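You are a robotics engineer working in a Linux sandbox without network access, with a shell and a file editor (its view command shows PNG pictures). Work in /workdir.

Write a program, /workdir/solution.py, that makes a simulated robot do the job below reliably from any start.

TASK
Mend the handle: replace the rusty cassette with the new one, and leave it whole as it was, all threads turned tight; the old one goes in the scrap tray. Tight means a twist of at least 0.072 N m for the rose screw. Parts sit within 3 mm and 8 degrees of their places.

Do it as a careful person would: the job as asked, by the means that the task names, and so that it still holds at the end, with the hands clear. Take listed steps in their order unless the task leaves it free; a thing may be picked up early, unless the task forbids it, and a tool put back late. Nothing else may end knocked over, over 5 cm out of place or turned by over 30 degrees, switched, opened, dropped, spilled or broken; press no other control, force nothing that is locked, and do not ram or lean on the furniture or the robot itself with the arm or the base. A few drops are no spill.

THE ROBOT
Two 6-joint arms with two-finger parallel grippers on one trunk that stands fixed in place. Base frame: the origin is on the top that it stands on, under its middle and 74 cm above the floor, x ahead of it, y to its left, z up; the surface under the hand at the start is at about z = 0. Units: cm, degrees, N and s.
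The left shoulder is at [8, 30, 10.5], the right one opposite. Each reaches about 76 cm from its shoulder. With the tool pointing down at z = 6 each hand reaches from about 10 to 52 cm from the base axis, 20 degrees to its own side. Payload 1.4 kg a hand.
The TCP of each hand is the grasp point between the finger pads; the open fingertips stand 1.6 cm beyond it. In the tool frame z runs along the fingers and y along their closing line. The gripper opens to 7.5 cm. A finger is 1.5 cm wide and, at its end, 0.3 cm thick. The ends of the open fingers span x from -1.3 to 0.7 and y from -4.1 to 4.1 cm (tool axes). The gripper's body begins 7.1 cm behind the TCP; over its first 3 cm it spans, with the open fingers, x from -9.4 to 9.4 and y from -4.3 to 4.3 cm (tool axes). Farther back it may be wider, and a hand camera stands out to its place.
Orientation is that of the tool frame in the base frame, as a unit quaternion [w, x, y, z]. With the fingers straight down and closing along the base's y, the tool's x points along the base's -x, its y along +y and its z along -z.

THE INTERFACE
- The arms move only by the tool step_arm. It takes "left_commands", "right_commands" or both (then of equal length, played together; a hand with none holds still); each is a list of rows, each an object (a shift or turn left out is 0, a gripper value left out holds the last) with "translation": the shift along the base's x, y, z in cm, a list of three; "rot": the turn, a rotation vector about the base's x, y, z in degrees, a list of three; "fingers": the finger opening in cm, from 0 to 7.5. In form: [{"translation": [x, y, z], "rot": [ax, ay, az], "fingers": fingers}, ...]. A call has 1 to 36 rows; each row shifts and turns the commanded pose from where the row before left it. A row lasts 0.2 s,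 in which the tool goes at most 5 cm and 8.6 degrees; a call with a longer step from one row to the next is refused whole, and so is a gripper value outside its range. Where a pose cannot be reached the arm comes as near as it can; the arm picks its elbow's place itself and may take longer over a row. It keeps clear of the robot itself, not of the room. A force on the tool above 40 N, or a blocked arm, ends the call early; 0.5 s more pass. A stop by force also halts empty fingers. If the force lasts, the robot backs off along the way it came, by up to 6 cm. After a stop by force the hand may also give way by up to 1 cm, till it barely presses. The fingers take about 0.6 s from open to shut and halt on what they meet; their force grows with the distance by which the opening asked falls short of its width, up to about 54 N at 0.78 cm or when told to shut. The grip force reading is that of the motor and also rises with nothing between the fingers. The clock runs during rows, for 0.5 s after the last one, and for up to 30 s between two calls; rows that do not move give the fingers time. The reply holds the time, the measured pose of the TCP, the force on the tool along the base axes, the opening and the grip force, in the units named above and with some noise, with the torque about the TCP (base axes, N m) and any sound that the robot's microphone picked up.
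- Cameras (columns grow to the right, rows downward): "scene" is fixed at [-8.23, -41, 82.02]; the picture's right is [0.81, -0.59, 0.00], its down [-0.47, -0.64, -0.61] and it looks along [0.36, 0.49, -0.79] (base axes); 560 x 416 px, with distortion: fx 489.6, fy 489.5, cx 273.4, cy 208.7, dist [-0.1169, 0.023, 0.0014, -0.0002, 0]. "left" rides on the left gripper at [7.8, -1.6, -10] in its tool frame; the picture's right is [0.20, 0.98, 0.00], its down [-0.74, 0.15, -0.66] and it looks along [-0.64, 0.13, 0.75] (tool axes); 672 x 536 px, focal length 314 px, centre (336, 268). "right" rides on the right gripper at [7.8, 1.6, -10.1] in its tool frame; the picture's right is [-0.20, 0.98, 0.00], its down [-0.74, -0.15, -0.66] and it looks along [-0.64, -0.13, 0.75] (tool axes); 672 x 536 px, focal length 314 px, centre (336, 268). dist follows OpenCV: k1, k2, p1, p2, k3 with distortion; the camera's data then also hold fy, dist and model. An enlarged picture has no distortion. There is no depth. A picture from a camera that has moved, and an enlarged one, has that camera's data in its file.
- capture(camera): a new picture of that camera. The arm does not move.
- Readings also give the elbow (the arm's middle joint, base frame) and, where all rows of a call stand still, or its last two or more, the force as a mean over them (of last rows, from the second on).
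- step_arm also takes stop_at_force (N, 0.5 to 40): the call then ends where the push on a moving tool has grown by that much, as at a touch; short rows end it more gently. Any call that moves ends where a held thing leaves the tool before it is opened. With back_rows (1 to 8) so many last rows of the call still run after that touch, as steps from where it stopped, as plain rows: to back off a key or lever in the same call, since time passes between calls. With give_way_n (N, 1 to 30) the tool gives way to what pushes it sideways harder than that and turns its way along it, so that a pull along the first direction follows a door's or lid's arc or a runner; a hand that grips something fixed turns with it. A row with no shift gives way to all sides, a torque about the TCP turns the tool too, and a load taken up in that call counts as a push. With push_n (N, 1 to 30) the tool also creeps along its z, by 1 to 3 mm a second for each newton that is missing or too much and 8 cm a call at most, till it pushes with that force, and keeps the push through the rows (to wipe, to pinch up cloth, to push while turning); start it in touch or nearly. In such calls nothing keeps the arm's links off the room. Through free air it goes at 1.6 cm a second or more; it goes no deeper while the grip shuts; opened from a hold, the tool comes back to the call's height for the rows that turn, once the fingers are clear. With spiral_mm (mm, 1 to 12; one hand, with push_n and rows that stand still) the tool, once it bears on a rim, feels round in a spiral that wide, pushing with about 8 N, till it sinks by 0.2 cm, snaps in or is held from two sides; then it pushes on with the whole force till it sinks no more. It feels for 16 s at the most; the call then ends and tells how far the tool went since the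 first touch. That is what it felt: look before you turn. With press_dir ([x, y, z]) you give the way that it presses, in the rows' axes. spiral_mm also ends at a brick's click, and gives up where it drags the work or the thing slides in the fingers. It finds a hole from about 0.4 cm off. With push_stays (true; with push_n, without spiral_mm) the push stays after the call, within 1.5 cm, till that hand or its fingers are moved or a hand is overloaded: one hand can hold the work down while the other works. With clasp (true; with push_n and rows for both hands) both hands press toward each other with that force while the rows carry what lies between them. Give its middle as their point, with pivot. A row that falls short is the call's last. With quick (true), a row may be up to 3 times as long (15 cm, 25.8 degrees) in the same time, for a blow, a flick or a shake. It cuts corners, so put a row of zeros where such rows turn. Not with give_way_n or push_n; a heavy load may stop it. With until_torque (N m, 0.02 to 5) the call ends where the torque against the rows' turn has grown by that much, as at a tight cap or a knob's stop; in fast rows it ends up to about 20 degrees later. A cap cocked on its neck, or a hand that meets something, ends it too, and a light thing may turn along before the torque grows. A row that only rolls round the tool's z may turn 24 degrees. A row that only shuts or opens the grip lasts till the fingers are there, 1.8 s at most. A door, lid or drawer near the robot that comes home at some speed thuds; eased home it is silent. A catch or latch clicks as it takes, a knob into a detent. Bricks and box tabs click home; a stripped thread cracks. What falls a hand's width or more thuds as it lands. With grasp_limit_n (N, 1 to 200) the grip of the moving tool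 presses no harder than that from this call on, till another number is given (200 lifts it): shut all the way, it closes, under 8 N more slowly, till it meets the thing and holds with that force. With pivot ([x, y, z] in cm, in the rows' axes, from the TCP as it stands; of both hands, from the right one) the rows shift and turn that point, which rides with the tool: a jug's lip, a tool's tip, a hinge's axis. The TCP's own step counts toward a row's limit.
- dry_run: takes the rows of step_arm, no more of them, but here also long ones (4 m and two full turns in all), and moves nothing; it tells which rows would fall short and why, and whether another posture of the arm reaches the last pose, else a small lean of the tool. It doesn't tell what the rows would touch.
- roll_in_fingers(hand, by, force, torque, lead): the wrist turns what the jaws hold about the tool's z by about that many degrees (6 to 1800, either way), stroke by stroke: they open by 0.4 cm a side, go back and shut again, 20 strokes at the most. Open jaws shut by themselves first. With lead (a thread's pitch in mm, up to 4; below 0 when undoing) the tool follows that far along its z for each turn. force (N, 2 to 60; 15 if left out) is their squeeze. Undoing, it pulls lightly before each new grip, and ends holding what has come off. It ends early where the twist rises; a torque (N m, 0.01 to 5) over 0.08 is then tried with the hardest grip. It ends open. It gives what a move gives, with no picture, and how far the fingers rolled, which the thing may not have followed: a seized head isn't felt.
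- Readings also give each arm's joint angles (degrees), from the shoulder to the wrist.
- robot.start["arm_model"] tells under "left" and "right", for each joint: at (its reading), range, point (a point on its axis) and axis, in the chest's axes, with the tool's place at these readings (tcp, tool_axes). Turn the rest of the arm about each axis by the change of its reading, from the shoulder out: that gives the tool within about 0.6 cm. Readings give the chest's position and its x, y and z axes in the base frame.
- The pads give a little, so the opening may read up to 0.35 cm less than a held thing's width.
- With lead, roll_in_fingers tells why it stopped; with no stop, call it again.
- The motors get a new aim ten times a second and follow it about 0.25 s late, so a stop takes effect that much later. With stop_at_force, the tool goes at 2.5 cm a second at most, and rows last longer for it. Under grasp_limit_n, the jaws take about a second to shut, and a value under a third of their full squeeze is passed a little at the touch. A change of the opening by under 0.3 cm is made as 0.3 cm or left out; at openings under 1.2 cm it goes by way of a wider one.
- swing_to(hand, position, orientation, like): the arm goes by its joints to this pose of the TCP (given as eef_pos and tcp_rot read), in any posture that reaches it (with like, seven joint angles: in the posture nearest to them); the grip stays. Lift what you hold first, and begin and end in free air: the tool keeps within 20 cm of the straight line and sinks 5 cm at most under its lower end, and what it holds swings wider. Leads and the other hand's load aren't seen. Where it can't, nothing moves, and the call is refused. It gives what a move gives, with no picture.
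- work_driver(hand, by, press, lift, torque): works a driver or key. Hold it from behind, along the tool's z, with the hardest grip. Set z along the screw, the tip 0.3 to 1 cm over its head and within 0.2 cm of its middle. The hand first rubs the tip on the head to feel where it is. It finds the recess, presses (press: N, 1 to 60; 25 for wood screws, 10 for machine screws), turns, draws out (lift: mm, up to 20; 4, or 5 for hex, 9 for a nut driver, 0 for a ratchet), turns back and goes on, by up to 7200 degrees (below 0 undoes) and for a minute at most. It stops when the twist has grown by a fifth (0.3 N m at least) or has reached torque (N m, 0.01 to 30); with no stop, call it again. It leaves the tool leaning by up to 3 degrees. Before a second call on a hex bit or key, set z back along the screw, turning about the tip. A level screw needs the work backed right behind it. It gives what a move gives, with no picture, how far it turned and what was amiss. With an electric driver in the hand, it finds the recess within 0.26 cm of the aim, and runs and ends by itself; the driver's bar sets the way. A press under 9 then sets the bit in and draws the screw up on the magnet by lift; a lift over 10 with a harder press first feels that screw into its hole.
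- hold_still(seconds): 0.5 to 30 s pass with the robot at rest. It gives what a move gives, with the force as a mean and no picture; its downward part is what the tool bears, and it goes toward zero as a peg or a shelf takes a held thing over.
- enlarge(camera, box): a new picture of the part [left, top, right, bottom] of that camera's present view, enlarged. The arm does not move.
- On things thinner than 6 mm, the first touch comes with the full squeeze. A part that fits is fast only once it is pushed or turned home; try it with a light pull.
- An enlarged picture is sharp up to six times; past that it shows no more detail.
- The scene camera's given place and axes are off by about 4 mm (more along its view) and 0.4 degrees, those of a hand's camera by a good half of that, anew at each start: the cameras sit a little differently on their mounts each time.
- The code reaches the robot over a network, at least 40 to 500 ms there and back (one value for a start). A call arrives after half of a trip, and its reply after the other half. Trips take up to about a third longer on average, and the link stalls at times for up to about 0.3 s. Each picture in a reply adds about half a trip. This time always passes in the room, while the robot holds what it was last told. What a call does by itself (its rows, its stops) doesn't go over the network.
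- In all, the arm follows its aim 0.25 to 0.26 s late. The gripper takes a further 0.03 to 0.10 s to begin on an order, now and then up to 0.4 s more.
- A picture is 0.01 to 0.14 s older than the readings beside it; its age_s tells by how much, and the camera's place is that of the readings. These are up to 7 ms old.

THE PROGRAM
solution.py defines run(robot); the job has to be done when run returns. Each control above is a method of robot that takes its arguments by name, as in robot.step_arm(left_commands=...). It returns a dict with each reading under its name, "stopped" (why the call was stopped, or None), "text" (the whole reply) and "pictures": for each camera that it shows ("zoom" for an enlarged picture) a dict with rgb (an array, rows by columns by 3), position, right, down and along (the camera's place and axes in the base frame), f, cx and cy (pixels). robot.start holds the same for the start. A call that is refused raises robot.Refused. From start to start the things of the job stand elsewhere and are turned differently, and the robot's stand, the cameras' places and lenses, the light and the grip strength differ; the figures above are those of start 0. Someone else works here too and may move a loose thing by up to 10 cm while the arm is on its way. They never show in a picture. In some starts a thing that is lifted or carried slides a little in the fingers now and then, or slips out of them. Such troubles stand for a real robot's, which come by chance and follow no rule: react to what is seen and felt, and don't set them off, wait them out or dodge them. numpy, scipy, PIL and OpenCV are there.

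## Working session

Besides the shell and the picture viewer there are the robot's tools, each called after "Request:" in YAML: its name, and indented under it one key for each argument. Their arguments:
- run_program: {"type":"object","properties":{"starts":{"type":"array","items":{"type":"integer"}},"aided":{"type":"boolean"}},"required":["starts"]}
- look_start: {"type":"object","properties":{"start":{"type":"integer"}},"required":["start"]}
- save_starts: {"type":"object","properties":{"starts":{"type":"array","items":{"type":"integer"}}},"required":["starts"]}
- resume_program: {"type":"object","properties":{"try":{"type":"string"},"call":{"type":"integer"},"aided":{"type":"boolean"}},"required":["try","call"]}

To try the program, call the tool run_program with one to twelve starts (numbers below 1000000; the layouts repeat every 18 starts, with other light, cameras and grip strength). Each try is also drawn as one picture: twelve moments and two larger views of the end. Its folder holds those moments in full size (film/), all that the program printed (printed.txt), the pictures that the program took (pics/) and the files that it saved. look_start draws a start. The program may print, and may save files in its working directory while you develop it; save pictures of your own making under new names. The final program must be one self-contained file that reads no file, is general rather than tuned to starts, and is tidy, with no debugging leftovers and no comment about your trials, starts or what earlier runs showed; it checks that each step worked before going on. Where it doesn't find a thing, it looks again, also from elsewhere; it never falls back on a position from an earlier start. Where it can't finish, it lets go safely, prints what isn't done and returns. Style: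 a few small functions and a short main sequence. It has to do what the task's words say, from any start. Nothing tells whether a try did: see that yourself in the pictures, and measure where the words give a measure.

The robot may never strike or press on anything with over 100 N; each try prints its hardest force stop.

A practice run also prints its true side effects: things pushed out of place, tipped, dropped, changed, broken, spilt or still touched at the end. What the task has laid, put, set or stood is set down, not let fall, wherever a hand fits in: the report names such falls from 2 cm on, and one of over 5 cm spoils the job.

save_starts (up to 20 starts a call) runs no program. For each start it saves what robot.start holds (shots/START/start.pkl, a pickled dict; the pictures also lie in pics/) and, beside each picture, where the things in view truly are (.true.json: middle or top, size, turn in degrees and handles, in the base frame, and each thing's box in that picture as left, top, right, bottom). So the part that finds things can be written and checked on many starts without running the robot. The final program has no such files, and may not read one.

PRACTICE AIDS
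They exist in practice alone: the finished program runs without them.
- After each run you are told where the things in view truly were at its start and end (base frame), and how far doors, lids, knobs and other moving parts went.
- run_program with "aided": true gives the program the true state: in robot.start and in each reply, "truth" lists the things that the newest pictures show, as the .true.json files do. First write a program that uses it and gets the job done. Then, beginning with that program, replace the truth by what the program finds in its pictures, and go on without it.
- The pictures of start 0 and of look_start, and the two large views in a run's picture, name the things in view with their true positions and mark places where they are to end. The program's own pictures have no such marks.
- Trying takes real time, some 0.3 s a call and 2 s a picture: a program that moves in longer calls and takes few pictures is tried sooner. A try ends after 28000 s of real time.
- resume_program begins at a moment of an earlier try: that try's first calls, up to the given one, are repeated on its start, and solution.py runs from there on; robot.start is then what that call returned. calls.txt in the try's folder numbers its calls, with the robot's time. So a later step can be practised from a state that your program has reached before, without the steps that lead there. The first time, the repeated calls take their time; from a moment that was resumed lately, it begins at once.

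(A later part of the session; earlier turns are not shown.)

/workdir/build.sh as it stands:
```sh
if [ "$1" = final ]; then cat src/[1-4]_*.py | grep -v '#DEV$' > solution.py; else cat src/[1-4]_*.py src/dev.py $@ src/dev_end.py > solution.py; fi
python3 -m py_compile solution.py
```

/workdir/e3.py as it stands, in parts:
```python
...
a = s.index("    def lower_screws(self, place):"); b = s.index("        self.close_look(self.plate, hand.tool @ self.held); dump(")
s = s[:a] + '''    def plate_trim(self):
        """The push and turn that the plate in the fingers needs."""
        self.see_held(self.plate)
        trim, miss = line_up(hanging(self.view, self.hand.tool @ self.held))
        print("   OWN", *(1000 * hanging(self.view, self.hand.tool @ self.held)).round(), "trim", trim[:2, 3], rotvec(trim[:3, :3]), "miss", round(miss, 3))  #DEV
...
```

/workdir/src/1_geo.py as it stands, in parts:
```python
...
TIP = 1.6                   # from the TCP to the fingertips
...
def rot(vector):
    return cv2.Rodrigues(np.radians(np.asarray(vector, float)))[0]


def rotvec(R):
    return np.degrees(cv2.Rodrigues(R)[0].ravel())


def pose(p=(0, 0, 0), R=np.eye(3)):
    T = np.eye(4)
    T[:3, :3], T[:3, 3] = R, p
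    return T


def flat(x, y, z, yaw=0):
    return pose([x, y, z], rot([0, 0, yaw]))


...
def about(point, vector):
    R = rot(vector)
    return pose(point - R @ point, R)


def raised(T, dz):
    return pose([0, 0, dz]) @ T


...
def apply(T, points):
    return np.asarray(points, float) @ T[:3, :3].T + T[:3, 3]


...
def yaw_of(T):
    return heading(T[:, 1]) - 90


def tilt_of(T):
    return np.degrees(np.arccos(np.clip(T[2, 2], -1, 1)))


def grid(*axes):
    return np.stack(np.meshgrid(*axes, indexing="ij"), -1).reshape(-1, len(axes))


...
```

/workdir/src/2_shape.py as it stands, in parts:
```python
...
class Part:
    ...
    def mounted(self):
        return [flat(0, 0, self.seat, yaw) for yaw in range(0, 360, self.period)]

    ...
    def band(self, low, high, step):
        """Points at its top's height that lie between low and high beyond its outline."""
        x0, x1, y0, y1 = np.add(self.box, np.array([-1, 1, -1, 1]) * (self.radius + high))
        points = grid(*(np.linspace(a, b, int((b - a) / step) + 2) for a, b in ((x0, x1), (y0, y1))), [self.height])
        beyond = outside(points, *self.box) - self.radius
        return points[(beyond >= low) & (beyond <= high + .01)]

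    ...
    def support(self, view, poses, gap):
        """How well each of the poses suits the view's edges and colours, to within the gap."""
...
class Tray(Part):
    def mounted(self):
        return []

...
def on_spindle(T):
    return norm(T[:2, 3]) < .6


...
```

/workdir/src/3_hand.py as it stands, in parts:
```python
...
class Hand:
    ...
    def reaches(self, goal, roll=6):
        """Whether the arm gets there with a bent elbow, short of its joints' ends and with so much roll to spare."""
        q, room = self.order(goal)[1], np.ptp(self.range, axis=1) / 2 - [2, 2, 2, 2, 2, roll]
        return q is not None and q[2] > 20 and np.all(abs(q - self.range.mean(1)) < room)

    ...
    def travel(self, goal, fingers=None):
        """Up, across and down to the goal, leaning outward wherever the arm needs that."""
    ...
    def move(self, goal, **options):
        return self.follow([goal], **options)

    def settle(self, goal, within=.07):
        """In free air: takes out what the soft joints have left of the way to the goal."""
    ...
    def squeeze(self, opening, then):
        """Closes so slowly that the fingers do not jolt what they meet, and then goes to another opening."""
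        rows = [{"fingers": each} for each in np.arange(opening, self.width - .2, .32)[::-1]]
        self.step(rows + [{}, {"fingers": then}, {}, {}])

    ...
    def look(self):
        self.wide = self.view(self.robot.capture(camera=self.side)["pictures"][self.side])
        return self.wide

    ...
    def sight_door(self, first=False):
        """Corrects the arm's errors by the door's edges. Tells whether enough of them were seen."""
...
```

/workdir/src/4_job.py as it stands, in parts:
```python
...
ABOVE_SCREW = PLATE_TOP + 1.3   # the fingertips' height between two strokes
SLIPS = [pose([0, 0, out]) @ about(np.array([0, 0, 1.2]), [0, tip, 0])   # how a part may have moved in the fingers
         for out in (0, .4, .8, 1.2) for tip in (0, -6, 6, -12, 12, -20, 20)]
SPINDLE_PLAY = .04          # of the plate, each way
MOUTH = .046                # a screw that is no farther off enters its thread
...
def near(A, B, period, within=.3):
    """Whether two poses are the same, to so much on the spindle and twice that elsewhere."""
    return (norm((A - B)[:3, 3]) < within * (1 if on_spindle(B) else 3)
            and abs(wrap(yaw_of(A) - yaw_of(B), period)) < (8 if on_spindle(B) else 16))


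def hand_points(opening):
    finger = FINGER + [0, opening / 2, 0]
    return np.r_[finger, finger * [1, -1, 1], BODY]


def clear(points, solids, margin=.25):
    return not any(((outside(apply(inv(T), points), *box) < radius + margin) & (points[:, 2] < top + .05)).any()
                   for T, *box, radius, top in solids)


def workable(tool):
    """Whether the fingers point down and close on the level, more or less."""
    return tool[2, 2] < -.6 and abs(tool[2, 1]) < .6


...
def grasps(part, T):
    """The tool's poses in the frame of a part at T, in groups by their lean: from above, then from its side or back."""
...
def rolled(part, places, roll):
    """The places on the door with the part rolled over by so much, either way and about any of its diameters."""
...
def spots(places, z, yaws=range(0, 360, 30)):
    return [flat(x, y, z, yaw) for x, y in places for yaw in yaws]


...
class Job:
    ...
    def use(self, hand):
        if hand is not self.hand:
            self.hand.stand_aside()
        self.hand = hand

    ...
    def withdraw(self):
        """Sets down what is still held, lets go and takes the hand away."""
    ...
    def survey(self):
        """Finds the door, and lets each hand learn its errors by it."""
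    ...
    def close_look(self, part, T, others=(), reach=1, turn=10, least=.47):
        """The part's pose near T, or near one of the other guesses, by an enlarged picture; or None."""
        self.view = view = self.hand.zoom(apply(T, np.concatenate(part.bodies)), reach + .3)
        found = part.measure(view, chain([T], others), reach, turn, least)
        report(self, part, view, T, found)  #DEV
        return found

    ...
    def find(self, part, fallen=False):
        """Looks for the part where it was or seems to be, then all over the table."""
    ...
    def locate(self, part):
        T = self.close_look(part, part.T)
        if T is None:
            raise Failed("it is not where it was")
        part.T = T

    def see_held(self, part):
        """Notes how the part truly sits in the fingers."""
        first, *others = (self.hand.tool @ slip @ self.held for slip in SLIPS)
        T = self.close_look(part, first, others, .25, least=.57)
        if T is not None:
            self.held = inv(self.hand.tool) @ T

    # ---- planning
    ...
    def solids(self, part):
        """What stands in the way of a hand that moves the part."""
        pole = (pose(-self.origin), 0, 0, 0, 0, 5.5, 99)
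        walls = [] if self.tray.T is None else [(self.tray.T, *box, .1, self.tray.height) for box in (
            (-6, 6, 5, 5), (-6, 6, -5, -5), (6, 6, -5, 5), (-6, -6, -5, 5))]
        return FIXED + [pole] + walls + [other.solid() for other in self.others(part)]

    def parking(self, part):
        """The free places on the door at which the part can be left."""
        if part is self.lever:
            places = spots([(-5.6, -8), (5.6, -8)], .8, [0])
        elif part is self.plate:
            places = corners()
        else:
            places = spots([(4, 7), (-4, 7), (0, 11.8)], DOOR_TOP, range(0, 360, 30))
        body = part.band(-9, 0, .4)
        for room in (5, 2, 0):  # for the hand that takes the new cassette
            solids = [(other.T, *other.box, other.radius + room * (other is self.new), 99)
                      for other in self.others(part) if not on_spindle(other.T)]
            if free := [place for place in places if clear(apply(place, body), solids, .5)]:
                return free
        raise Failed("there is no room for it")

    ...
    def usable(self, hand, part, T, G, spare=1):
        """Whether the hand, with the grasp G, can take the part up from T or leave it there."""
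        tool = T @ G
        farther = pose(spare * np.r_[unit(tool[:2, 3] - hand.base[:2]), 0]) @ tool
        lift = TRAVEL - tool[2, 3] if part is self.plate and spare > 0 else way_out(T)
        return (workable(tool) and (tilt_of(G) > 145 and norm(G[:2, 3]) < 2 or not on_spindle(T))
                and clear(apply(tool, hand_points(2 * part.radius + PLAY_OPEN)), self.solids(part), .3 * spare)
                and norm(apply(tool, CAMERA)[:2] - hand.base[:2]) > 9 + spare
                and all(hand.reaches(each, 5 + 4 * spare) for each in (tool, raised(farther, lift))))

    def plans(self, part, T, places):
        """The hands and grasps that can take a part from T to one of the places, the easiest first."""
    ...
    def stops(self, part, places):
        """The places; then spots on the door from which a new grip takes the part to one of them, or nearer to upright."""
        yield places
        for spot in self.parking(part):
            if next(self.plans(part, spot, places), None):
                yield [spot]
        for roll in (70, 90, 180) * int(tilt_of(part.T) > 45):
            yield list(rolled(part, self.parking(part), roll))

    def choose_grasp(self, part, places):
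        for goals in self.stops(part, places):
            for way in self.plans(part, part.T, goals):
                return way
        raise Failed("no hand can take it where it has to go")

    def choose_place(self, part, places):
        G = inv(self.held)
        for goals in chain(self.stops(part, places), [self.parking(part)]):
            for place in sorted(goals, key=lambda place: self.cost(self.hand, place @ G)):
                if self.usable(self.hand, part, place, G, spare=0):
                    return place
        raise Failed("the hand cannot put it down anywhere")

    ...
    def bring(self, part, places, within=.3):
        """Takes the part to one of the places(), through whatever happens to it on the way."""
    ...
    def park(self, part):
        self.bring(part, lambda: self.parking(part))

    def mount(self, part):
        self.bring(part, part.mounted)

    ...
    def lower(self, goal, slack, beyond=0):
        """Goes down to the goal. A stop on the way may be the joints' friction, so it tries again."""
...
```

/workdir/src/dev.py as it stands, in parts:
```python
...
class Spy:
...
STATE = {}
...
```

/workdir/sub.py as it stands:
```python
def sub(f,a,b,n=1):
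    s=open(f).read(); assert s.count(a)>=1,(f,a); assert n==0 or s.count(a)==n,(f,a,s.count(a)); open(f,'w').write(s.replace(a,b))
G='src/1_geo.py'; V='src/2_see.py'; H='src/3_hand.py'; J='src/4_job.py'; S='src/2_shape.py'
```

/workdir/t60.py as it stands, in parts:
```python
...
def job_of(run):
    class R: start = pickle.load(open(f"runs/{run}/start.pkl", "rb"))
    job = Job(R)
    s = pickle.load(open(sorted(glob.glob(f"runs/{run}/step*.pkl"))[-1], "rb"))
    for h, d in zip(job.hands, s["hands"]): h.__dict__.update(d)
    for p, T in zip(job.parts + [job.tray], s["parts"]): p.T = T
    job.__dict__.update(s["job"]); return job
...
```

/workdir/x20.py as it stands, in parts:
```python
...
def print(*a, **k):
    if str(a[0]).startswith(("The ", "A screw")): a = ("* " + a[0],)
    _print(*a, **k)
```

```bash
cd /workdir; export OMP_NUM_THREADS=1; cat > t88.py <<'E'
from t60 import *
def side_pose(mid, bar, way, z):
    y = rot([0, 0, bar])[:, 0]; zz = rot([0, 0, bar + 90 * way])[:, 0]
    R = np.c_[np.cross(y, zz), y, zz]; return pose(np.r_[mid, z + 1.0] - R @ [0, 4.93, 2], R)
k = int(sys.argv[1]); rng = np.random.default_rng(k); good = n = 0
for run in sorted(glob.glob("runs/126_start*"))[k::2]:
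    job = job_of(run[5:]); part = job.lever; line = []
    for i in range(4):
        while True:
            T = side_pose(rng.uniform([-14, -17], [14, 2]), rng.uniform(0, 360), rng.choice([1, -1]), 0)
            if clear(apply(T, part.band(-9, 0, .4) * [1, 1, 0] + [0, 0, 3.3]), job.solids(part)[1:], 0) and clear(apply(T, np.concatenate(part.bodies)), job.solids(part)[1:], 0): break
        part.T, job.held, t, moves = T, None, time.time(), 0
        try:
            while not near(part.T, part.mounted()[0], 360):
                job.held = None
                hand, G = job.choose_grasp(part, part.mounted()); job.hand, job.held = hand, inv(G)
                place = job.choose_place(part, part.mounted()); moves += 1
                if tilt_of(place) > 45: place = flat(*apply(place, [0, 0, 3.3])[:2], .8, yaw_of(place))
                part.T = place
                if moves > 4: raise Failed
            good += 1
        except Failed: moves = -moves - .5
        n += 1; line.append((round(yaw_of(T)), moves, round(time.time() - t)))
    print(run[5:], int(run[-3:]) % 18, line, flush=True)
print("good", good, "of", n)
E
time (python3 t88.py 0 > tmp/a0.txt & python3 t88.py 1 > tmp/a1.txt; wait); cat tmp/a0.txt tmp/a1.txt
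cat > e6.py <<'E'
from sub import *
sub(J, '''SLIPS = [pose([0, 0, out]) @ about(np.array([0, 0, 1.2]), [0, tip, 0])   # how a part may have moved in the fingers
         for out in (0, .4, .8, 1.2) for tip in (0, -6, 6, -12, 12, -20, 20)]
''', '''PADS = np.array([0, 0, 1.2])    # a part may slide out between the fingers and tip about this point: a little, or far
SLIPS = [pose([0, 0, out]) @ about(PADS, [0, tip, 0]) for out in (0, .4, .8, 1.2) for tip in (0, -6, 6, -12, 12, -20, 20)]
FAR_SLIPS = np.array([about(PADS, [0, tip, 0]) @ pose([x, 0, out])
                      for x, out, tip in grid((0, -.25, .25), np.arange(0, 2.2, .15), sorted(range(-45, 46, 3), key=abs))])
''')
sub(J, '''        """Notes how the part truly sits in the fingers."""
        first, *others = (self.hand.tool @ slip @ self.held for slip in SLIPS)
        T = self.close_look(part, first, others, .25, least=.57)
        if T is not None:
            self.held = inv(self.hand.tool) @ T
''', '''        """Notes how the part truly sits in the fingers. If a close look does not show it, it may have slid far."""
        for _ in range(2):
            first, *others = (self.hand.tool @ slip @ self.held for slip in SLIPS)
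            T = self.close_look(part, first, others, .25, least=.57)
            if T is not None:
                self.held = inv(self.hand.tool) @ T
                return
            score = part.support(self.hand.look(), self.hand.tool @ FAR_SLIPS @ self.held, .25)
            print("   FAR", part.name, score[0].round(2), score.max().round(2), FAR_SLIPS[score.argmax()][:3, 3], rotvec(FAR_SLIPS[score.argmax()][:3, :3]))  #DEV
            if score.max() < max(score[0] + .12, .35):
                return
            self.held = FAR_SLIPS[score.argmax()] @ self.held
''')
sub(J, '''        return (workable(tool) and (tilt_of(G) > 145 and norm(G[:2, 3]) < 2 or not on_spindle(T))
''', '''        firm = tilt_of(G) > 145 and norm(G[:2, 3]) < 2 and apply(G, [0, 0, TIP])[2] < part.tip + 1.1
        return (workable(tool) and (firm or not on_spindle(T))
''')
sub(J, '''    def parking(self, part):
        """The free places on the door at which the part can be left."""
        if part is self.lever:
            places = spots([(-5.6, -8), (5.6, -8)], .8, [0])
''', '''    def parking(self, part, brief=False):
        """The free places on the door at which the part can be left. For a new grip the lever may lie crosswise."""
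        if part is self.lever:
            places = spots([(-5.6, -8), (5.6, -8)], .8, [0])
            places += brief * (spots([(9, -4.7), (9, 10)], .8, [90]) + spots([(-9, -4.7)], .8, [-90]))
''')
sub(J, '''        for spot in self.parking(part):
            if next(self.plans(part, spot, places), None):
                yield [spot]
        for roll in (70, 90, 180) * int(tilt_of(part.T) > 45):
            yield list(rolled(part, self.parking(part), roll))
''', '''        for spot in self.parking(part, brief=True):
            if next(self.plans(part, spot, places), None):
                yield [spot]
        for roll, brief in product((70, 90, 180) * int(tilt_of(part.T) > 45), (False, True)):
            yield list(rolled(part, self.parking(part, brief), roll))
''')
E
python3 e6.py; time (python3 t88.py 0 > tmp/a0.txt & python3 t88.py 1 > tmp/a1.txt; wait); cat tmp/a0.txt tmp/a1.txt
```

```text
126_start346 4 [(-75, 2, 0), (-232, 2, 0), (-113, 2, 0), (-78, 2, 0)]
126_start348 6 [(-80, 2, 0), (-217, -0.5, 0), (-202, -0.5, 0), (-261, 2, 0)]
126_start350 8 [(-130, 2, 0), (26, 2, 0), (-60, 2, 0), (-4, 2, 0)]
126_start352 10 [(-36, 2, 0), (-57, 2, 0), (-208, 2, 0), (-227, 2, 0)]
126_start354 12 [(76, 2, 0), (-116, 2, 0), (83, 2, 0), (6, 2, 0)]
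126_start356 14 [(-115, 2, 0), (-80, 2, 0), (65, 2, 0), (-3, 2, 0)]
good 22 of 24
126_start347 5 [(-152, 2, 0), (-80, -0.5, 0), (-166, 2, 0), (-42, 2, 0)]
126_start349 7 [(-180, 2, 1), (-97, 2, 0), (-264, 2, 0), (-229, -0.5, 0)]
126_start351 9 [(-143, 2, 1), (-148, 2, 0), (-37, -0.5, 0), (-167, 2, 0)]
126_start353 11 [(-134, 2, 0), (-218, 2, 0), (11, -0.5, 0), (-128, 2, 0)]
126_start355 13 [(-208, 2, 0), (-131, 2, 0), (-14, 2, 0), (-201, 2, 0)]
126_start357 15 [(-88, 2, 1), (-222, 2, 1), (-158, 2, 1), (-64, 2, 1)]
good 20 of 24
126_start346 4 [(-75, 2, 1), (-232, 2, 1), (-113, 2, 0), (-78, 2, 0)]
126_start348 6 [(-80, 2, 1), (-217, 2, 1), (-202, -0.5, 0), (-261, 2, 1)]
126_start350 8 [(-130, 2, 1), (26, 2, 1), (-60, 2, 1), (-4, 2, 1)]
126_start352 10 [(-36, 2, 1), (-57, 2, 1), (-208, 2, 1), (-227, 2, 1)]
126_start354 12 [(76, 2, 1), (-116, 2, 1), (83, 2, 1), (6, 2, 1)]
126_start356 14 [(-115, 2, 1), (-80, 2, 1), (65, 2, 1), (-3, 2, 1)]
good 23 of 24
126_start347 5 [(-152, 2, 1), (-80, -0.5, 0), (-166, 2, 1), (-42, 2, 1)]
126_start349 7 [(-180, 2, 1), (-97, 2, 1), (-264, 2, 1), (-229, -0.5, 0)]
126_start351 9 [(-143, 2, 1), (-148, 2, 1), (-37, -0.5, 0), (-167, 2, 1)]
126_start353 11 [(-134, 2, 1), (-218, 2, 1), (11, -0.5, 0), (-128, 2, 1)]
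126_start355 13 [(-208, 2, 1), (-131, 2, 1), (-14, 2, 0), (-201, 2, 1)]
126_start357 15 [(-88, 2, 1), (-222, 2, 1), (-158, 2, 1), (-64, 2, 1)]
good 20 of 24
real	0m9.374s
user	0m16.559s
sys	0m0.116s

real	0m19.266s
user	0m36.288s
sys	0m0.141s
```

```bash
cd /workdir; export OMP_NUM_THREADS=1; python3 - <<'E'
s = open("t88.py").read()
s = s.replace("except Failed: moves = -moves - .5", '''except Failed:
            moves = -moves - .5
            print("  FAIL hub", apply(T, [0, 0, 3.3]), "end", apply(T, [0, 11, 3.3]), "base", T[:3, 3], "origin", job.origin)
            for G in list(grasps(part, T))[-3]:
                tool = T @ G
                if workable(tool): print("      ", round(yaw_of(tool)), "clear", clear(apply(tool, hand_points(3.4)), job.solids(part), .3), [(h.reaches(tool, 9), job.usable(h, part, T, G)) for h in job.hands])''')
open("t88.py", "w").write(s)
E
(python3 t88.py 0 > tmp/a0.txt & python3 t88.py 1 > tmp/a1.txt; wait); cat tmp/a0.txt tmp/a1.txt | grep -v "^126"
```

```text
  FAIL hub [5.9 0.4 1. ] end [ 1.7 -9.8  1. ] base [ 8.9 -0.8  1. ] origin [33.2 -8.4  0. ]
       68 clear False [(np.False_, False), (np.True_, False)]
       -112 clear False [(False, False), (np.False_, False)]
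       68 clear False [(False, False), (np.True_, False)]
       -112 clear False [(False, False), (np.False_, False)]
good 23 of 24
  FAIL hub [-7.2 -8.7  1. ] end [ 3.7 -6.8  1. ] base [-7.7 -5.4  1. ] origin [31.8 -7.7  0. ]
       -170 clear False [(np.False_, False), (np.False_, False)]
       10 clear False [(False, False), (np.True_, False)]
       -170 clear False [(False, False), (np.False_, False)]
       10 clear False [(False, False), (np.True_, False)]
  FAIL hub [ 8. -0.  1.] end [-0.3 -7.2  1. ] base [5.9 2.5 1. ] origin [31.8 -5.6  0. ]
       41 clear False [(False, False), (np.True_, False)]
       -139 clear False [(False, False), (np.False_, False)]
       41 clear False [(False, False), (np.True_, False)]
       -139 clear False [(False, False), (np.False_, False)]
  FAIL hub [-1.6 -7.4  1. ] end [5.  1.4 1. ] base [-4.2 -5.4  1. ] origin [33.2 -7.7  0. ]
       -127 clear False [(False, False), (np.False_, False)]
       53 clear False [(np.True_, False), (np.True_, False)]
       -127 clear False [(np.True_, False), (np.False_, False)]
       53 clear False [(np.True_, False), (np.True_, False)]
  FAIL hub [ 5.9 -6.2  1. ] end [3.7 4.6 1. ] base [ 9.1 -5.6  1. ] origin [27.6 -2.8  0. ]
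       -79 clear False [(np.True_, False), (np.False_, False)]
       -259 clear False [(np.False_, False), (np.True_, False)]
       -79 clear False [(np.True_, False), (np.False_, False)]
       -259 clear False [(np.False_, False), (np.True_, False)]
good 20 of 24
```

```bash
cd /workdir; export OMP_NUM_THREADS=1; sed -i 's/job.solids(part)\[1:\], 0)/job.solids(part)[1:], .05)/g; s/for i in range(4)/for i in range(8)/' t88.py
(python3 t88.py 0 > tmp/a0.txt & python3 t88.py 1 > tmp/a1.txt; wait); cat tmp/a0.txt tmp/a1.txt | grep "^good\|FAIL"
sed 's#src/#src_bak20/#' t60.py > t60o.py; sed 's/from t60 /from t60o /' t88.py > t88o.py; (python3 t88o.py 0 > tmp/a0.txt & python3 t88o.py 1 > tmp/a1.txt; wait); echo old; cat tmp/a0.txt tmp/a1.txt | grep "^good"
cat > t89.py <<'E'
from t60 import *
seen = set()
for run in sorted(glob.glob("runs/12[16]_start*"))[::-1]:
    if int(run[-3:]) % 18 in seen: continue
    seen.add(int(run[-3:]) % 18)
    job = job_of(run[5:]); part = job.lever; line = []
    for T, goal in ((part.mounted()[0], lambda: job.parking(part)), (part.T, part.mounted)):
        part.T, job.held = T, None
        try: hand, G = job.choose_grasp(part, goal())
        except Failed: line.append("nograsp"); continue
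        for out, tip in ((1.95, 30), (1.5, 20), (1.9, 42), (1.5, 0)):
            job.hand, job.held = hand, about(PADS, [0, tip * (1 if yaw_of(G) > 0 else -1), 0]) @ pose([0, 0, out]) @ inv(G)
            try: place = job.choose_place(part, goal()); line.append(f"{place[0, 3]:.0f},{place[1, 3]:.0f}")
            except Failed: line.append("NONE")
        line.append(f"[{hand.side} {yaw_of(G):.0f} {180 - tilt_of(G):.0f}]")
    print(int(run[-3:]) % 18, *line)
E
python3 t89.py
```

```text
good 48 of 48
good 48 of 48
old
good 45 of 48
good 44 of 48
15 -6,-8 -6,-8 -6,-8 -6,-8 [right 90 7] -6,-8 -6,-8 -6,-8 -6,-8 [right 90 7]
14 -6,-8 -6,-8 -6,-8 -6,-8 [right 90 0] -6,-8 -6,-8 -6,-8 -6,-8 [right 90 0]
13 -6,-8 -6,-8 -6,-8 -6,-8 [right 90 0] -6,-8 -6,-8 -6,-8 -6,-8 [right 90 0]
12 6,-8 -6,-8 NONE -6,-8 [right 90 0] 6,-8 -6,-8 NONE -6,-8 [right 90 0]
11 -6,-8 -6,-8 -6,-8 -6,-8 [right 90 0] -6,-8 -6,-8 -6,-8 -6,-8 [right 90 0]
10 -6,-8 -6,-8 -6,-8 -6,-8 [right 90 0] -6,-8 -6,-8 -6,-8 -6,-8 [right 90 0]
9 -6,-8 -6,-8 -6,-8 -6,-8 [right 90 7] -6,-8 -6,-8 -6,-8 -6,-8 [right 90 7]
8 -6,-8 -6,-8 -6,-8 -6,-8 [right 90 0] -6,-8 -6,-8 -6,-8 -6,-8 [right 90 0]
7 -6,-8 -6,-8 -6,-8 -6,-8 [right 90 0] -6,-8 -6,-8 -6,-8 -6,-8 [right 90 0]
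6 -6,-8 -6,-8 -6,-8 -6,-8 [right 90 0] -6,-8 -6,-8 -6,-8 -6,-8 [right 90 0]
5 -6,-8 -6,-8 -6,-8 -6,-8 [right 90 0] -6,-8 -6,-8 -6,-8 -6,-8 [right 90 0]
4 -6,-8 -6,-8 -6,-8 -6,-8 [right 90 0] -6,-8 -6,-8 -6,-8 -6,-8 [right 90 0]
3 -6,-8 -6,-8 6,-8 -6,-8 [right 90 0] -6,-8 -6,-8 6,-8 -6,-8 [right 90 0]
2 -6,-8 -6,-8 6,-8 -6,-8 [right 90 0] -6,-8 -6,-8 6,-8 -6,-8 [right 90 0]
1 -6,-8 -6,-8 -6,-8 -6,-8 [right 90 0] -6,-8 -6,-8 -6,-8 -6,-8 [right 90 0]
0 -6,-8 -6,-8 -6,-8 -6,-8 [right 90 0] -6,-8 -6,-8 -6,-8 -6,-8 [right 90 0]
17 -6,-8 -6,-8 -6,-8 -6,-8 [right 90 0] -6,-8 -6,-8 -6,-8 -6,-8 [right 90 0]
16 -9,-5 NONE -9,-5 -6,-8 [left -90 7] -9,-5 NONE -9,-5 -6,-8 [left -90 7]
```

```bash
cd /workdir; cat src/dev_end.py; cat > x22.py <<'E'
_pick = Job.pick
def _false_pick(self, part, places):
    if not STATE.get("slip"): return _pick(self, part, places)
    out, tip = STATE.pop("slip")
    hand, G = self.choose_grasp(part, places); self.use(hand)
    slip = about(PADS, [0, tip * (1 if yaw_of(G) > 0 else -1), 0]) @ pose([0, 0, out])
    hand.travel(raised(part.T @ G, 3), fingers=3.4); hand.sight_door(); self.locate(part)
    goal = part.T @ inv(slip @ inv(G))
    hand.settle(raised(goal, 2.5)); self.lower(goal, .45); hand.settle(goal); hand.squeeze(1.6, then=0)
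    hand.move(raised(goal, 6), speed=.8); hand.move(raised(part.T @ G, 9), speed=.8)
    self.held = inv(G); print("FALSE GRIP", out, tip, hand.width)
Job.pick = _false_pick
def _run(robot):
    robot = Spy(robot); job = Job(robot); STATE["job"] = job
    job.survey(); job.find(job.new); job.find(job.tray)
    for slip in ((1.85, 28), (1.5, 12)):
        job.park(job.lever); STATE["slip"] = slip; job.mount(job.lever); print("DONE", slip)
    job.park(job.lever)
    cross = job.parking(job.lever, True)[-1 - int(job.origin.sum() * 1e4) % 3]
    job.bring(job.lever, lambda: [cross]); print("DONE cross", cross[:3, 3]); job.mount(job.lever); print("DONE all"); job.withdraw()
_print = print
def print(*a, **k):
    if str(a[0]).startswith("The "): a = ("* " + a[0],)
    _print(*a, **k)
E
sh build.sh x22.py
```

```text
_checkpoints()
_run = globals().get("_run", run)
def run(robot):
    try: _run(robot); print("RESULT ended", TRUTH["t"])
    except Failed as e: print("RESULT failed", e, TRUTH["t"])
    except Exception as e:
        import traceback
        print(traceback.format_exc()); print("RESULT CRASH", repr(e)[:100], TRUTH.get("t"))
```

Request:
run_program:
  starts: [8,3,12,16,5,2]
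  aided: true

```text
start 8: the program ran to its end; ended at 1399 s after 689 calls; force stops 0; side effects: none; picture: runs/129_start8/film.png
truly, at the start (base frame, cm): new cassette middle [29.6, -14.8, 0.5], turned 86.0 degrees; rose cover middle [28.0, -2.5, 4.8], turned -90.0 degrees; door lever middle [28.0, 2.4, 8.1], turned -90.0 degrees; handle scrap top [40.9, 28.2, 0.4], turned -97.0 degrees; scrap tray middle [40.9, 28.2, 1.1], turned -97.0 degrees; cross screwdriver middle [20.7, 29.5, 1.5], turned -122.0 degrees; door handle leaflet middle [61.0, 2.5, 13.3], turned -98.0 degrees
truly, at the end (base frame, cm): new cassette middle [29.6, -14.8, 0.5], turned 86.0 degrees; rose cover middle [28.0, -2.5, 4.8], turned -90.0 degrees; door lever middle [6.9, -1.2, 2.0], turned -128.0 degrees; handle scrap top [40.9, 28.2, 0.4], turned -97.0 degrees; cross screwdriver middle [20.7, 29.5, 1.5], turned -122.0 degrees; scrap tray middle [40.9, 28.2, 1.1], turned -97.0 degrees
RESULT failed the lever cannot be found 1399.3

start 3: the program ran to its end; ended at 358 s after 228 calls; force stops 0; side effects: none; picture: runs/129_start3/film.png
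truly, at the start (base frame, cm): new cassette middle [31.5, -44.4, 0.5], turned -88.0 degrees; rose cover middle [23.0, -17.5, 4.8], turned -90.0 degrees; door lever middle [23.0, -12.6, 8.1], turned -90.0 degrees; scrap tray middle [31.2, 17.5, 1.1], turned -98.0 degrees; door handle leaflet middle [53.7, -8.4, 13.3], turned -101.0 degrees; cross screwdriver middle [11.0, 10.6, 1.5], turned -94.0 degrees
truly, at the end (base frame, cm): new cassette middle [31.5, -44.4, 0.5], turned -88.0 degrees; rose cover middle [23.0, -17.5, 4.8], turned -90.0 degrees; door lever middle [17.3, -20.7, 2.8], turned -90.0 degrees; scrap tray middle [31.2, 17.5, 1.1], turned -98.0 degrees; cross screwdriver middle [11.0, 10.6, 1.5], turned -94.0 degrees; door handle leaflet middle [53.7, -8.4, 13.3], turned -101.0 degrees
RESULT failed the lever cannot be found 357.5

start 12: the program ran to its end; ended at 755 s after 355 calls; force stops 0; side effects: none; picture: runs/129_start12/film.png
truly, at the start (base frame, cm): new cassette middle [32.7, -25.4, 0.5], turned -123.0 degrees; rose cover middle [23.0, -22.5, 4.8], turned -90.0 degrees; door lever middle [23.0, -17.6, 8.1], turned -90.0 degrees; handle scrap top [33.5, 0.7, 0.4], turned -90.0 degrees; door handle leaflet middle [57.0, -5.0, 13.3], turned -84.0 degrees; scrap tray middle [33.5, 0.7, 1.1], turned -90.0 degrees; cross screwdriver middle [15.1, 4.8, 1.5], turned -84.0 degrees
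truly, at the end (base frame, cm): new cassette middle [32.7, -25.4, 0.5], turned -123.0 degrees; rose cover middle [23.0, -22.5, 4.8], turned -90.0 degrees; door lever middle [12.8, -26.5, 1.0], turned -77.0 degrees; scrap tray middle [33.5, 0.7, 1.1], turned -90.0 degrees; cross screwdriver middle [15.1, 4.8, 1.5], turned -84.0 degrees; door handle leaflet middle [57.0, -5.0, 13.3], turned -84.0 degrees
RESULT failed the lever cannot be found 755.0

start 16: the program ran to its end; ended at 441 s after 256 calls; force stops 0; side effects: none; picture: runs/129_start16/film.png
truly, at the start (base frame, cm): new cassette middle [38.4, -22.4, 0.5], turned 113.0 degrees; rose cover middle [33.0, 2.5, 4.8], turned -90.0 degrees; door lever middle [33.0, 7.4, 8.1], turned -90.0 degrees; handle scrap top [49.2, 31.5, 0.4], turned -104.0 degrees; scrap tray middle [49.2, 31.5, 1.1], turned -104.0 degrees; cross screwdriver middle [20.4, 26.7, 1.5], turned -63.0 degrees; door handle leaflet middle [60.8, -1.0, 13.3], turned -98.0 degrees
truly, at the end (base frame, cm): new cassette middle [38.4, -22.4, 0.5], turned 113.0 degrees; rose plate middle [33.0, 2.5, 4.9], turned -90.0 degrees; rose cover middle [33.0, 2.5, 4.8], turned -90.0 degrees; door lever middle [32.9, 7.4, 8.1], turned -89.0 degrees; handle scrap top [49.2, 31.5, 0.4], turned -104.0 degrees; cross screwdriver middle [20.4, 26.7, 1.5], turned -63.0 degrees; scrap tray middle [49.2, 31.5, 1.1], turned -104.0 degrees
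RESULT ended 440.6

start 5: the program ran to its end; ended at 393 s after 243 calls; force stops 0; side effects: none; picture: runs/129_start5/film.png
truly, at the start (base frame, cm): new cassette middle [19.7, -23.1, 0.5], turned -162.0 degrees; rose cover middle [33.0, -7.5, 4.8], turned -90.0 degrees; door lever middle [33.0, -2.6, 8.1], turned -90.0 degrees; handle scrap top [46.1, 24.4, 0.4], turned -105.0 degrees; scrap tray middle [46.1, 24.4, 1.1], turned -105.0 degrees; door handle leaflet middle [65.0, -11.7, 13.3], turned -97.0 degrees
truly, at the end (base frame, cm): new cassette middle [19.7, -23.1, 0.5], turned -162.0 degrees; rose plate middle [33.0, -7.5, 4.9], turned -90.0 degrees; rose cover middle [33.0, -7.5, 4.8], turned -90.0 degrees; door lever middle [33.0, -2.6, 8.1], turned -90.0 degrees; handle scrap top [46.1, 24.4, 0.4], turned -105.0 degrees; scrap tray middle [46.1, 24.4, 1.1], turned -105.0 degrees; cross screwdriver middle [20.1, 12.4, 1.5], turned -58.0 degrees
RESULT ended 392.8

start 2: the program ran to its end; ended at 465 s after 247 calls; force stops 0; side effects: none; picture: runs/129_start2/film.png
truly, at the start (base frame, cm): new cassette middle [36.4, -33.1, 0.5], turned 167.0 degrees; rose cover middle [33.0, -22.5, 4.8], turned -90.0 degrees; door lever middle [33.0, -17.6, 8.1], turned -90.0 degrees; handle scrap top [49.9, 2.8, 0.4], turned -82.0 degrees; cross screwdriver middle [32.1, 7.4, 1.5], turned -118.0 degrees; door handle leaflet middle [67.3, -19.7, 13.3], turned -91.0 degrees; scrap tray middle [49.9, 2.8, 1.1], turned -82.0 degrees
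truly, at the end (base frame, cm): new cassette middle [36.4, -33.1, 0.5], turned 167.0 degrees; rose cover middle [33.0, -22.5, 4.8], turned -90.0 degrees; door lever middle [33.0, -17.6, 8.1], turned -90.0 degrees; handle scrap top [49.9, 2.8, 0.4], turned -82.0 degrees; cross screwdriver middle [32.1, 7.4, 1.5], turned -118.0 degrees
RESULT ended 464.5
```

```bash
cd /workdir; for s in 8 3 12 16 5 2; do echo "== $s"; grep -E "^\* |FALSE|FAR|DONE|ROUND|PLAN|^   to |RESULT|HEARD" runs/129_start$s/log.txt | cut -c1-150 | uniq | head -34; done
```

```text
== 8
PLAN lever right yaw 90 lean 0 46.0 call 34
   HEARD pop at 65.3
   to [-5.6 -8.   0.8] 0 yaw 90 65.3 call 45
   FAR lever 0.48 0.51 [-0.23  0.    1.02] [ 0. -6.  0.]
FALSE GRIP 1.85 28 1.98
   to [0.  0.  6.1] 0 yaw 90 98.3 call 69
   FAR lever 0.1 0.44 [0.36 0.   1.57] [ 0. 15.  0.]
* The lever: it has slid in the fingers.
   to [-5.6 -8.   0.8] 0 yaw -270 112.3 call 76
PLAN lever right yaw 90 lean 0 129.9 call 87
   to [0.  0.  6.1] 0 yaw 90 144.4 call 99
   HEARD snap at 159.1
DONE (1.85, 28)
PLAN lever right yaw 90 lean 0 163.0 call 110
   HEARD pop at 175.7
   to [-5.6 -8.   0.8] 0 yaw 90 175.7 call 120
FALSE GRIP 1.5 12 0.0
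   to [0.  0.  6.1] 0 yaw 90 207.8 call 143
   FAR lever 0.04 0.17 [-0.56  0.    0.45] [ 0. 21.  0.]
* The lever: it has slid in the fingers.
ROUND lever None 0.27 [([-1.4, -17.5, 1.0], 91)]
ROUND lever None 0.28 [([-1.4, -17.5, 1.0], 91)]
ROUND lever None 0.39 [([-1.4, -17.5, 1.0], 91)]
ROUND lever None 0.35 [([-1.4, -17.5, 1.0], 91)]
ROUND lever ([-1.4, -17.3, 1.2], 91) 0.62 [([-1.4, -17.5, 1.0], 91)]
ROUND lever ([-1.3, -17.6, 1.2], 93) 0.64 [([-1.4, -17.5, 1.0], 91)]
PLAN lever right yaw -56 lean 90 393.8 call 223
* The lever: it is not where it was.
ROUND lever ([-1.4, -17.6, 1.2], 95) 0.76 [([-1.4, -17.5, 1.0], 91)]
PLAN lever right yaw -56 lean 90 444.8 call 246
   to [ 8.7  -8.    3.26] 0 yaw 90 477.8 call 257
   FAR lever 0.45 0.45 [0.19 0.   0.58] [0. 6. 0.]
* The lever: it is not where it was.
ROUND lever ([5.9, -3.0, 2.7], 3) 0.75 [([5.9, -3.0, 2.8], 0)]
== 3
PLAN lever right yaw 90 lean 0 46.3 call 31
   HEARD pop at 59.7
   to [-5.6 -8.   0.8] 0 yaw 90 59.7 call 38
FALSE GRIP 1.85 28 1.97
   to [0.  0.  6.1] 0 yaw 90 91.1 call 58
   FAR lever 0.04 0.42 [0.31 0.   1.89] [ 0. 24.  0.]
* The lever: it has slid in the fingers.
   to [-5.6 -8.   0.8] 0 yaw 89 105.6 call 65
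PLAN lever right yaw 89 lean 0 124.3 call 76
   to [0.  0.  6.1] 0 yaw 90 137.8 call 85
   HEARD snap at 155.1
DONE (1.85, 28)
PLAN lever right yaw -270 lean 0 159.0 call 98
   HEARD pop at 171.0
   to [-5.6 -8.   0.8] 0 yaw 90 171.0 call 106
FALSE GRIP 1.5 12 1.99
   to [0.  0.  6.1] 0 yaw 90 204.0 call 127
   FAR lever 0.1 0.4 [-0.2   0.    1.41] [ 0. 15.  0.]
* The lever: it has slid in the fingers.
   to [-5.6 -8.   0.8] 0 yaw -270 218.2 call 134
PLAN lever right yaw -269 lean 0 236.9 call 146
   to [0.  0.  6.1] 0 yaw 90 249.1 call 154
   FAR lever 0.33 0.37 [0.01 0.   1.99] [  0. -18.   0.]
   HEARD snap at 266.7
DONE (1.5, 12)
PLAN lever right yaw -270 lean 0 270.5 call 168
   HEARD pop at 281.3
   to [-5.6 -8.   0.8] 0 yaw 90 281.3 call 175
PLAN lever right yaw 90 lean 28 299.6 call 187
   to [-9.  -4.7  0.8] -90 yaw 0 314.4 call 197
* The lever: the right hand was stopped on its way.
   to [-9.  -4.7  0.8] -90 yaw 0 320.4 call 200
* The lever: the right hand was stopped on its way.
   to [-5.6 -8.   0.8] 0 yaw 90 325.2 call 203
== 12
PLAN lever right yaw 90 lean 0 41.3 call 30
   HEARD pop at 57.3
   to [-5.6 -8.   0.8] 0 yaw 90 57.3 call 41
FALSE GRIP 1.85 28 1.98
   to [0.  0.  6.1] 0 yaw 90 88.1 call 63
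   FAR lever 0.11 0.35 [0.04 0.   2.13] [ 0. 18.  0.]
* The lever: something is in the way down.
   to [0.  0.  6.1] 0 yaw 90 106.5 call 76
   FAR lever 0.09 0.33 [0.48 0.   1.39] [ 0. 39.  0.]
* The lever: something is in the way down.
   to [-5.6 -8.   0.8] 0 yaw 90 121.9 call 89
   FAR lever 0.14 0.31 [-0.23  0.    2.07] [  0. -15.   0.]
* The lever: it is not where it was.
ROUND lever None 0.27 [([-10.2, -4.0, 1.0], 91)]
ROUND lever None 0.22 [([-10.2, -4.0, 1.0], 91)]
ROUND lever None 0.3 [([-10.2, -4.0, 1.0], 91)]
ROUND lever None 0.23 [([-10.2, -4.0, 1.0], 91)]
ROUND lever None 0.31 [([-10.2, -4.0, 1.0], 91)]
ROUND lever None 0.23 [([-10.2, -4.0, 1.0], 91)]
ROUND lever None 0.27 [([-10.2, -4.0, 1.0], 91)]
ROUND lever None 0.19 [([-10.2, -4.0, 1.0], 91)]
ROUND lever None 0.22 [([-10.2, -4.0, 1.0], 91)]
ROUND lever None 0.28 [([-10.2, -4.0, 1.0], 91)]
ROUND lever None 0.3 [([-10.2, -4.0, 1.0], 91)]
ROUND lever None 0.16 [([-10.2, -4.0, 1.0], 91)]
ROUND lever None 0.29 [([-10.2, -4.0, 1.0], 91)]
ROUND lever None 0.34 [([-10.2, -4.0, 1.0], 91)]
ROUND lever None 0.28 [([-10.2, -4.0, 1.0], 91)]
ROUND lever None 0.34 [([-10.2, -4.0, 1.0], 91)]
ROUND lever None 0.25 [([-10.2, -4.0, 1.0], 91)]
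ROUND lever None 0.19 [([-10.2, -4.0, 1.0], 91)]
ROUND lever None 0.29 [([-10.2, -4.0, 1.0], 91)]
RESULT failed the lever cannot be found 755.0
== 16
PLAN lever left yaw -90 lean 7 51.5 call 33
   HEARD pop at 71.6
   to [-5.6 -8.   0.8] 0 yaw -90 71.6 call 44
* The lever: something is in the way down.
PLAN lever left yaw -89 lean 7 109.5 call 74
   to [0.  0.  6.1] 0 yaw -90 124.1 call 81
   HEARD snap at 145.0
DONE (1.85, 28)
PLAN lever left yaw -90 lean 7 149.2 call 97
   HEARD pop at 162.6
   to [-5.6 -8.   0.8] 0 yaw -90 162.6 call 105
FALSE GRIP 1.5 12 1.99
   to [0.  0.  6.1] 0 yaw -90 201.0 call 130
* The lever: it has slid in the fingers.
   to [-9.  -4.7  0.8] -90 yaw -179 211.7 call 135
PLAN lever right yaw 1 lean 14 229.7 call 145
   to [0.  0.  6.1] 0 yaw 90 256.0 call 155
   FAR lever 0.41 0.44 [-0.25  0.    0.  ] [0. 0. 0.]
   HEARD snap at 280.6
DONE (1.5, 12)
PLAN lever left yaw -89 lean 7 285.0 call 172
   HEARD pop at 308.9
   to [-5.6 -8.   0.8] 0 yaw -90 308.9 call 182
PLAN lever right yaw 90 lean 0 327.5 call 194
   to [-9.  -4.7  0.8] -90 yaw 0 353.2 call 205
   FAR lever 0.71 0.75 [-0.31  0.    0.01] [0. 3. 0.]
DONE cross [-9.  -4.7  0.8]
PLAN lever right yaw 1 lean 14 373.9 call 218
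   to [0.  0.  6.1] 0 yaw 90 386.0 call 225
   FAR lever 0.42 0.43 [-0.25  0.    0.  ] [0. 0. 0.]
* The lever: something is in the way down.
   to [0.  0.  6.1] 0 yaw 90 408.9 call 238
   FAR lever 0.4 0.41 [-0.25  0.    0.  ] [0. 0. 0.]
   HEARD snap at 426.7
== 5
PLAN lever right yaw 90 lean 0 45.5 call 31
   HEARD pop at 64.5
   to [-5.6 -8.   0.8] 0 yaw 90 64.5 call 40
FALSE GRIP 1.85 28 1.98
   to [0.  0.  6.1] 0 yaw 90 97.1 call 61
   FAR lever 0.08 0.46 [0.28 0.   2.06] [ 0. 18.  0.]
* The lever: it has slid in the fingers.
   to [-5.6 -8.   0.8] 0 yaw -270 111.6 call 68
   FAR lever 0.51 0.6 [-0.05  0.    0.15] [0. 3. 0.]
PLAN lever right yaw -268 lean 0 127.9 call 78
   to [0.  0.  6.1] 0 yaw 90 139.8 call 86
   HEARD snap at 159.6
DONE (1.85, 28)
PLAN lever right yaw -270 lean 0 163.7 call 101
   HEARD pop at 176.2
   to [-5.6 -8.   0.8] 0 yaw 90 176.2 call 110
FALSE GRIP 1.5 12 1.98
   to [0.  0.  6.1] 0 yaw 90 208.6 call 132
* The lever: it has slid in the fingers.
   to [-5.6 -8.   0.8] 0 yaw -269 219.5 call 137
PLAN lever right yaw -268 lean 0 238.2 call 148
   to [0.  0.  6.1] 0 yaw 90 250.6 call 157
   HEARD snap at 270.4
DONE (1.5, 12)
PLAN lever right yaw -270 lean 0 274.2 call 172
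   HEARD pop at 285.3
   to [-5.6 -8.   0.8] 0 yaw 90 285.3 call 180
PLAN lever left yaw -90 lean 21 304.1 call 192
   to [ 9.  10.   0.8] 90 yaw 0 326.6 call 201
   FAR lever 0.25 0.43 [-0.19  0.    0.14] [ 0. -3.  0.]
   FAR lever 0.43 0.43 [0. 0. 0.] [0. 0. 0.]
DONE cross [ 9.  10.   0.8]
PLAN lever left yaw 2 lean 21 350.0 call 216
   to [0.  0.  6.1] 0 yaw -90 362.5 call 225
== 2
PLAN lever right yaw 90 lean 0 52.9 call 30
   HEARD pop at 71.0
   to [-5.6 -8.   0.8] 0 yaw 90 71.0 call 38
FALSE GRIP 1.85 28 1.99
   to [0.  0.  6.1] 0 yaw 90 109.6 call 59
   FAR lever 0.13 0.37 [0.05 0.   1.85] [ 0. 27.  0.]
* The lever: it has slid in the fingers.
   to [-5.6 -8.   0.8] 0 yaw 90 126.0 call 66
   FAR lever 0.37 0.5 [-0.11  0.    0.16] [0. 6. 0.]
   FAR lever 0.49 0.49 [0. 0. 0.] [0. 0. 0.]
PLAN lever right yaw -265 lean 0 153.6 call 81
   to [0.  0.  6.1] 0 yaw 90 170.2 call 90
   HEARD snap at 188.3
DONE (1.85, 28)
PLAN lever right yaw -270 lean 0 193.0 call 102
   HEARD pop at 208.7
   to [-5.6 -8.   0.8] 0 yaw 90 208.7 call 111
FALSE GRIP 1.5 12 1.99
   to [0.  0.  6.1] 0 yaw 90 249.1 call 134
   FAR lever 0.2 0.47 [0.06 0.   1.49] [ 0. 12.  0.]
* The lever: it has slid in the fingers.
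   to [-5.6 -8.   0.8] 0 yaw 90 265.6 call 141
PLAN lever right yaw -269 lean 0 286.8 call 153
   to [0.  0.  6.1] 0 yaw 90 304.2 call 163
   FAR lever 0.37 0.4 [-0.23  0.    2.07] [  0. -15.   0.]
   HEARD snap at 323.5
DONE (1.5, 12)
PLAN lever right yaw -268 lean 0 328.1 call 176
   HEARD pop at 342.8
   to [-5.6 -8.   0.8] 0 yaw 90 342.8 call 184
PLAN lever right yaw -90 lean 0 361.3 call 194
   to [ 9.  10.   0.8] 90 yaw 0 386.4 call 205
DONE cross [ 9.  10.   0.8]
PLAN lever right yaw 0 lean 0 409.7 call 218
```

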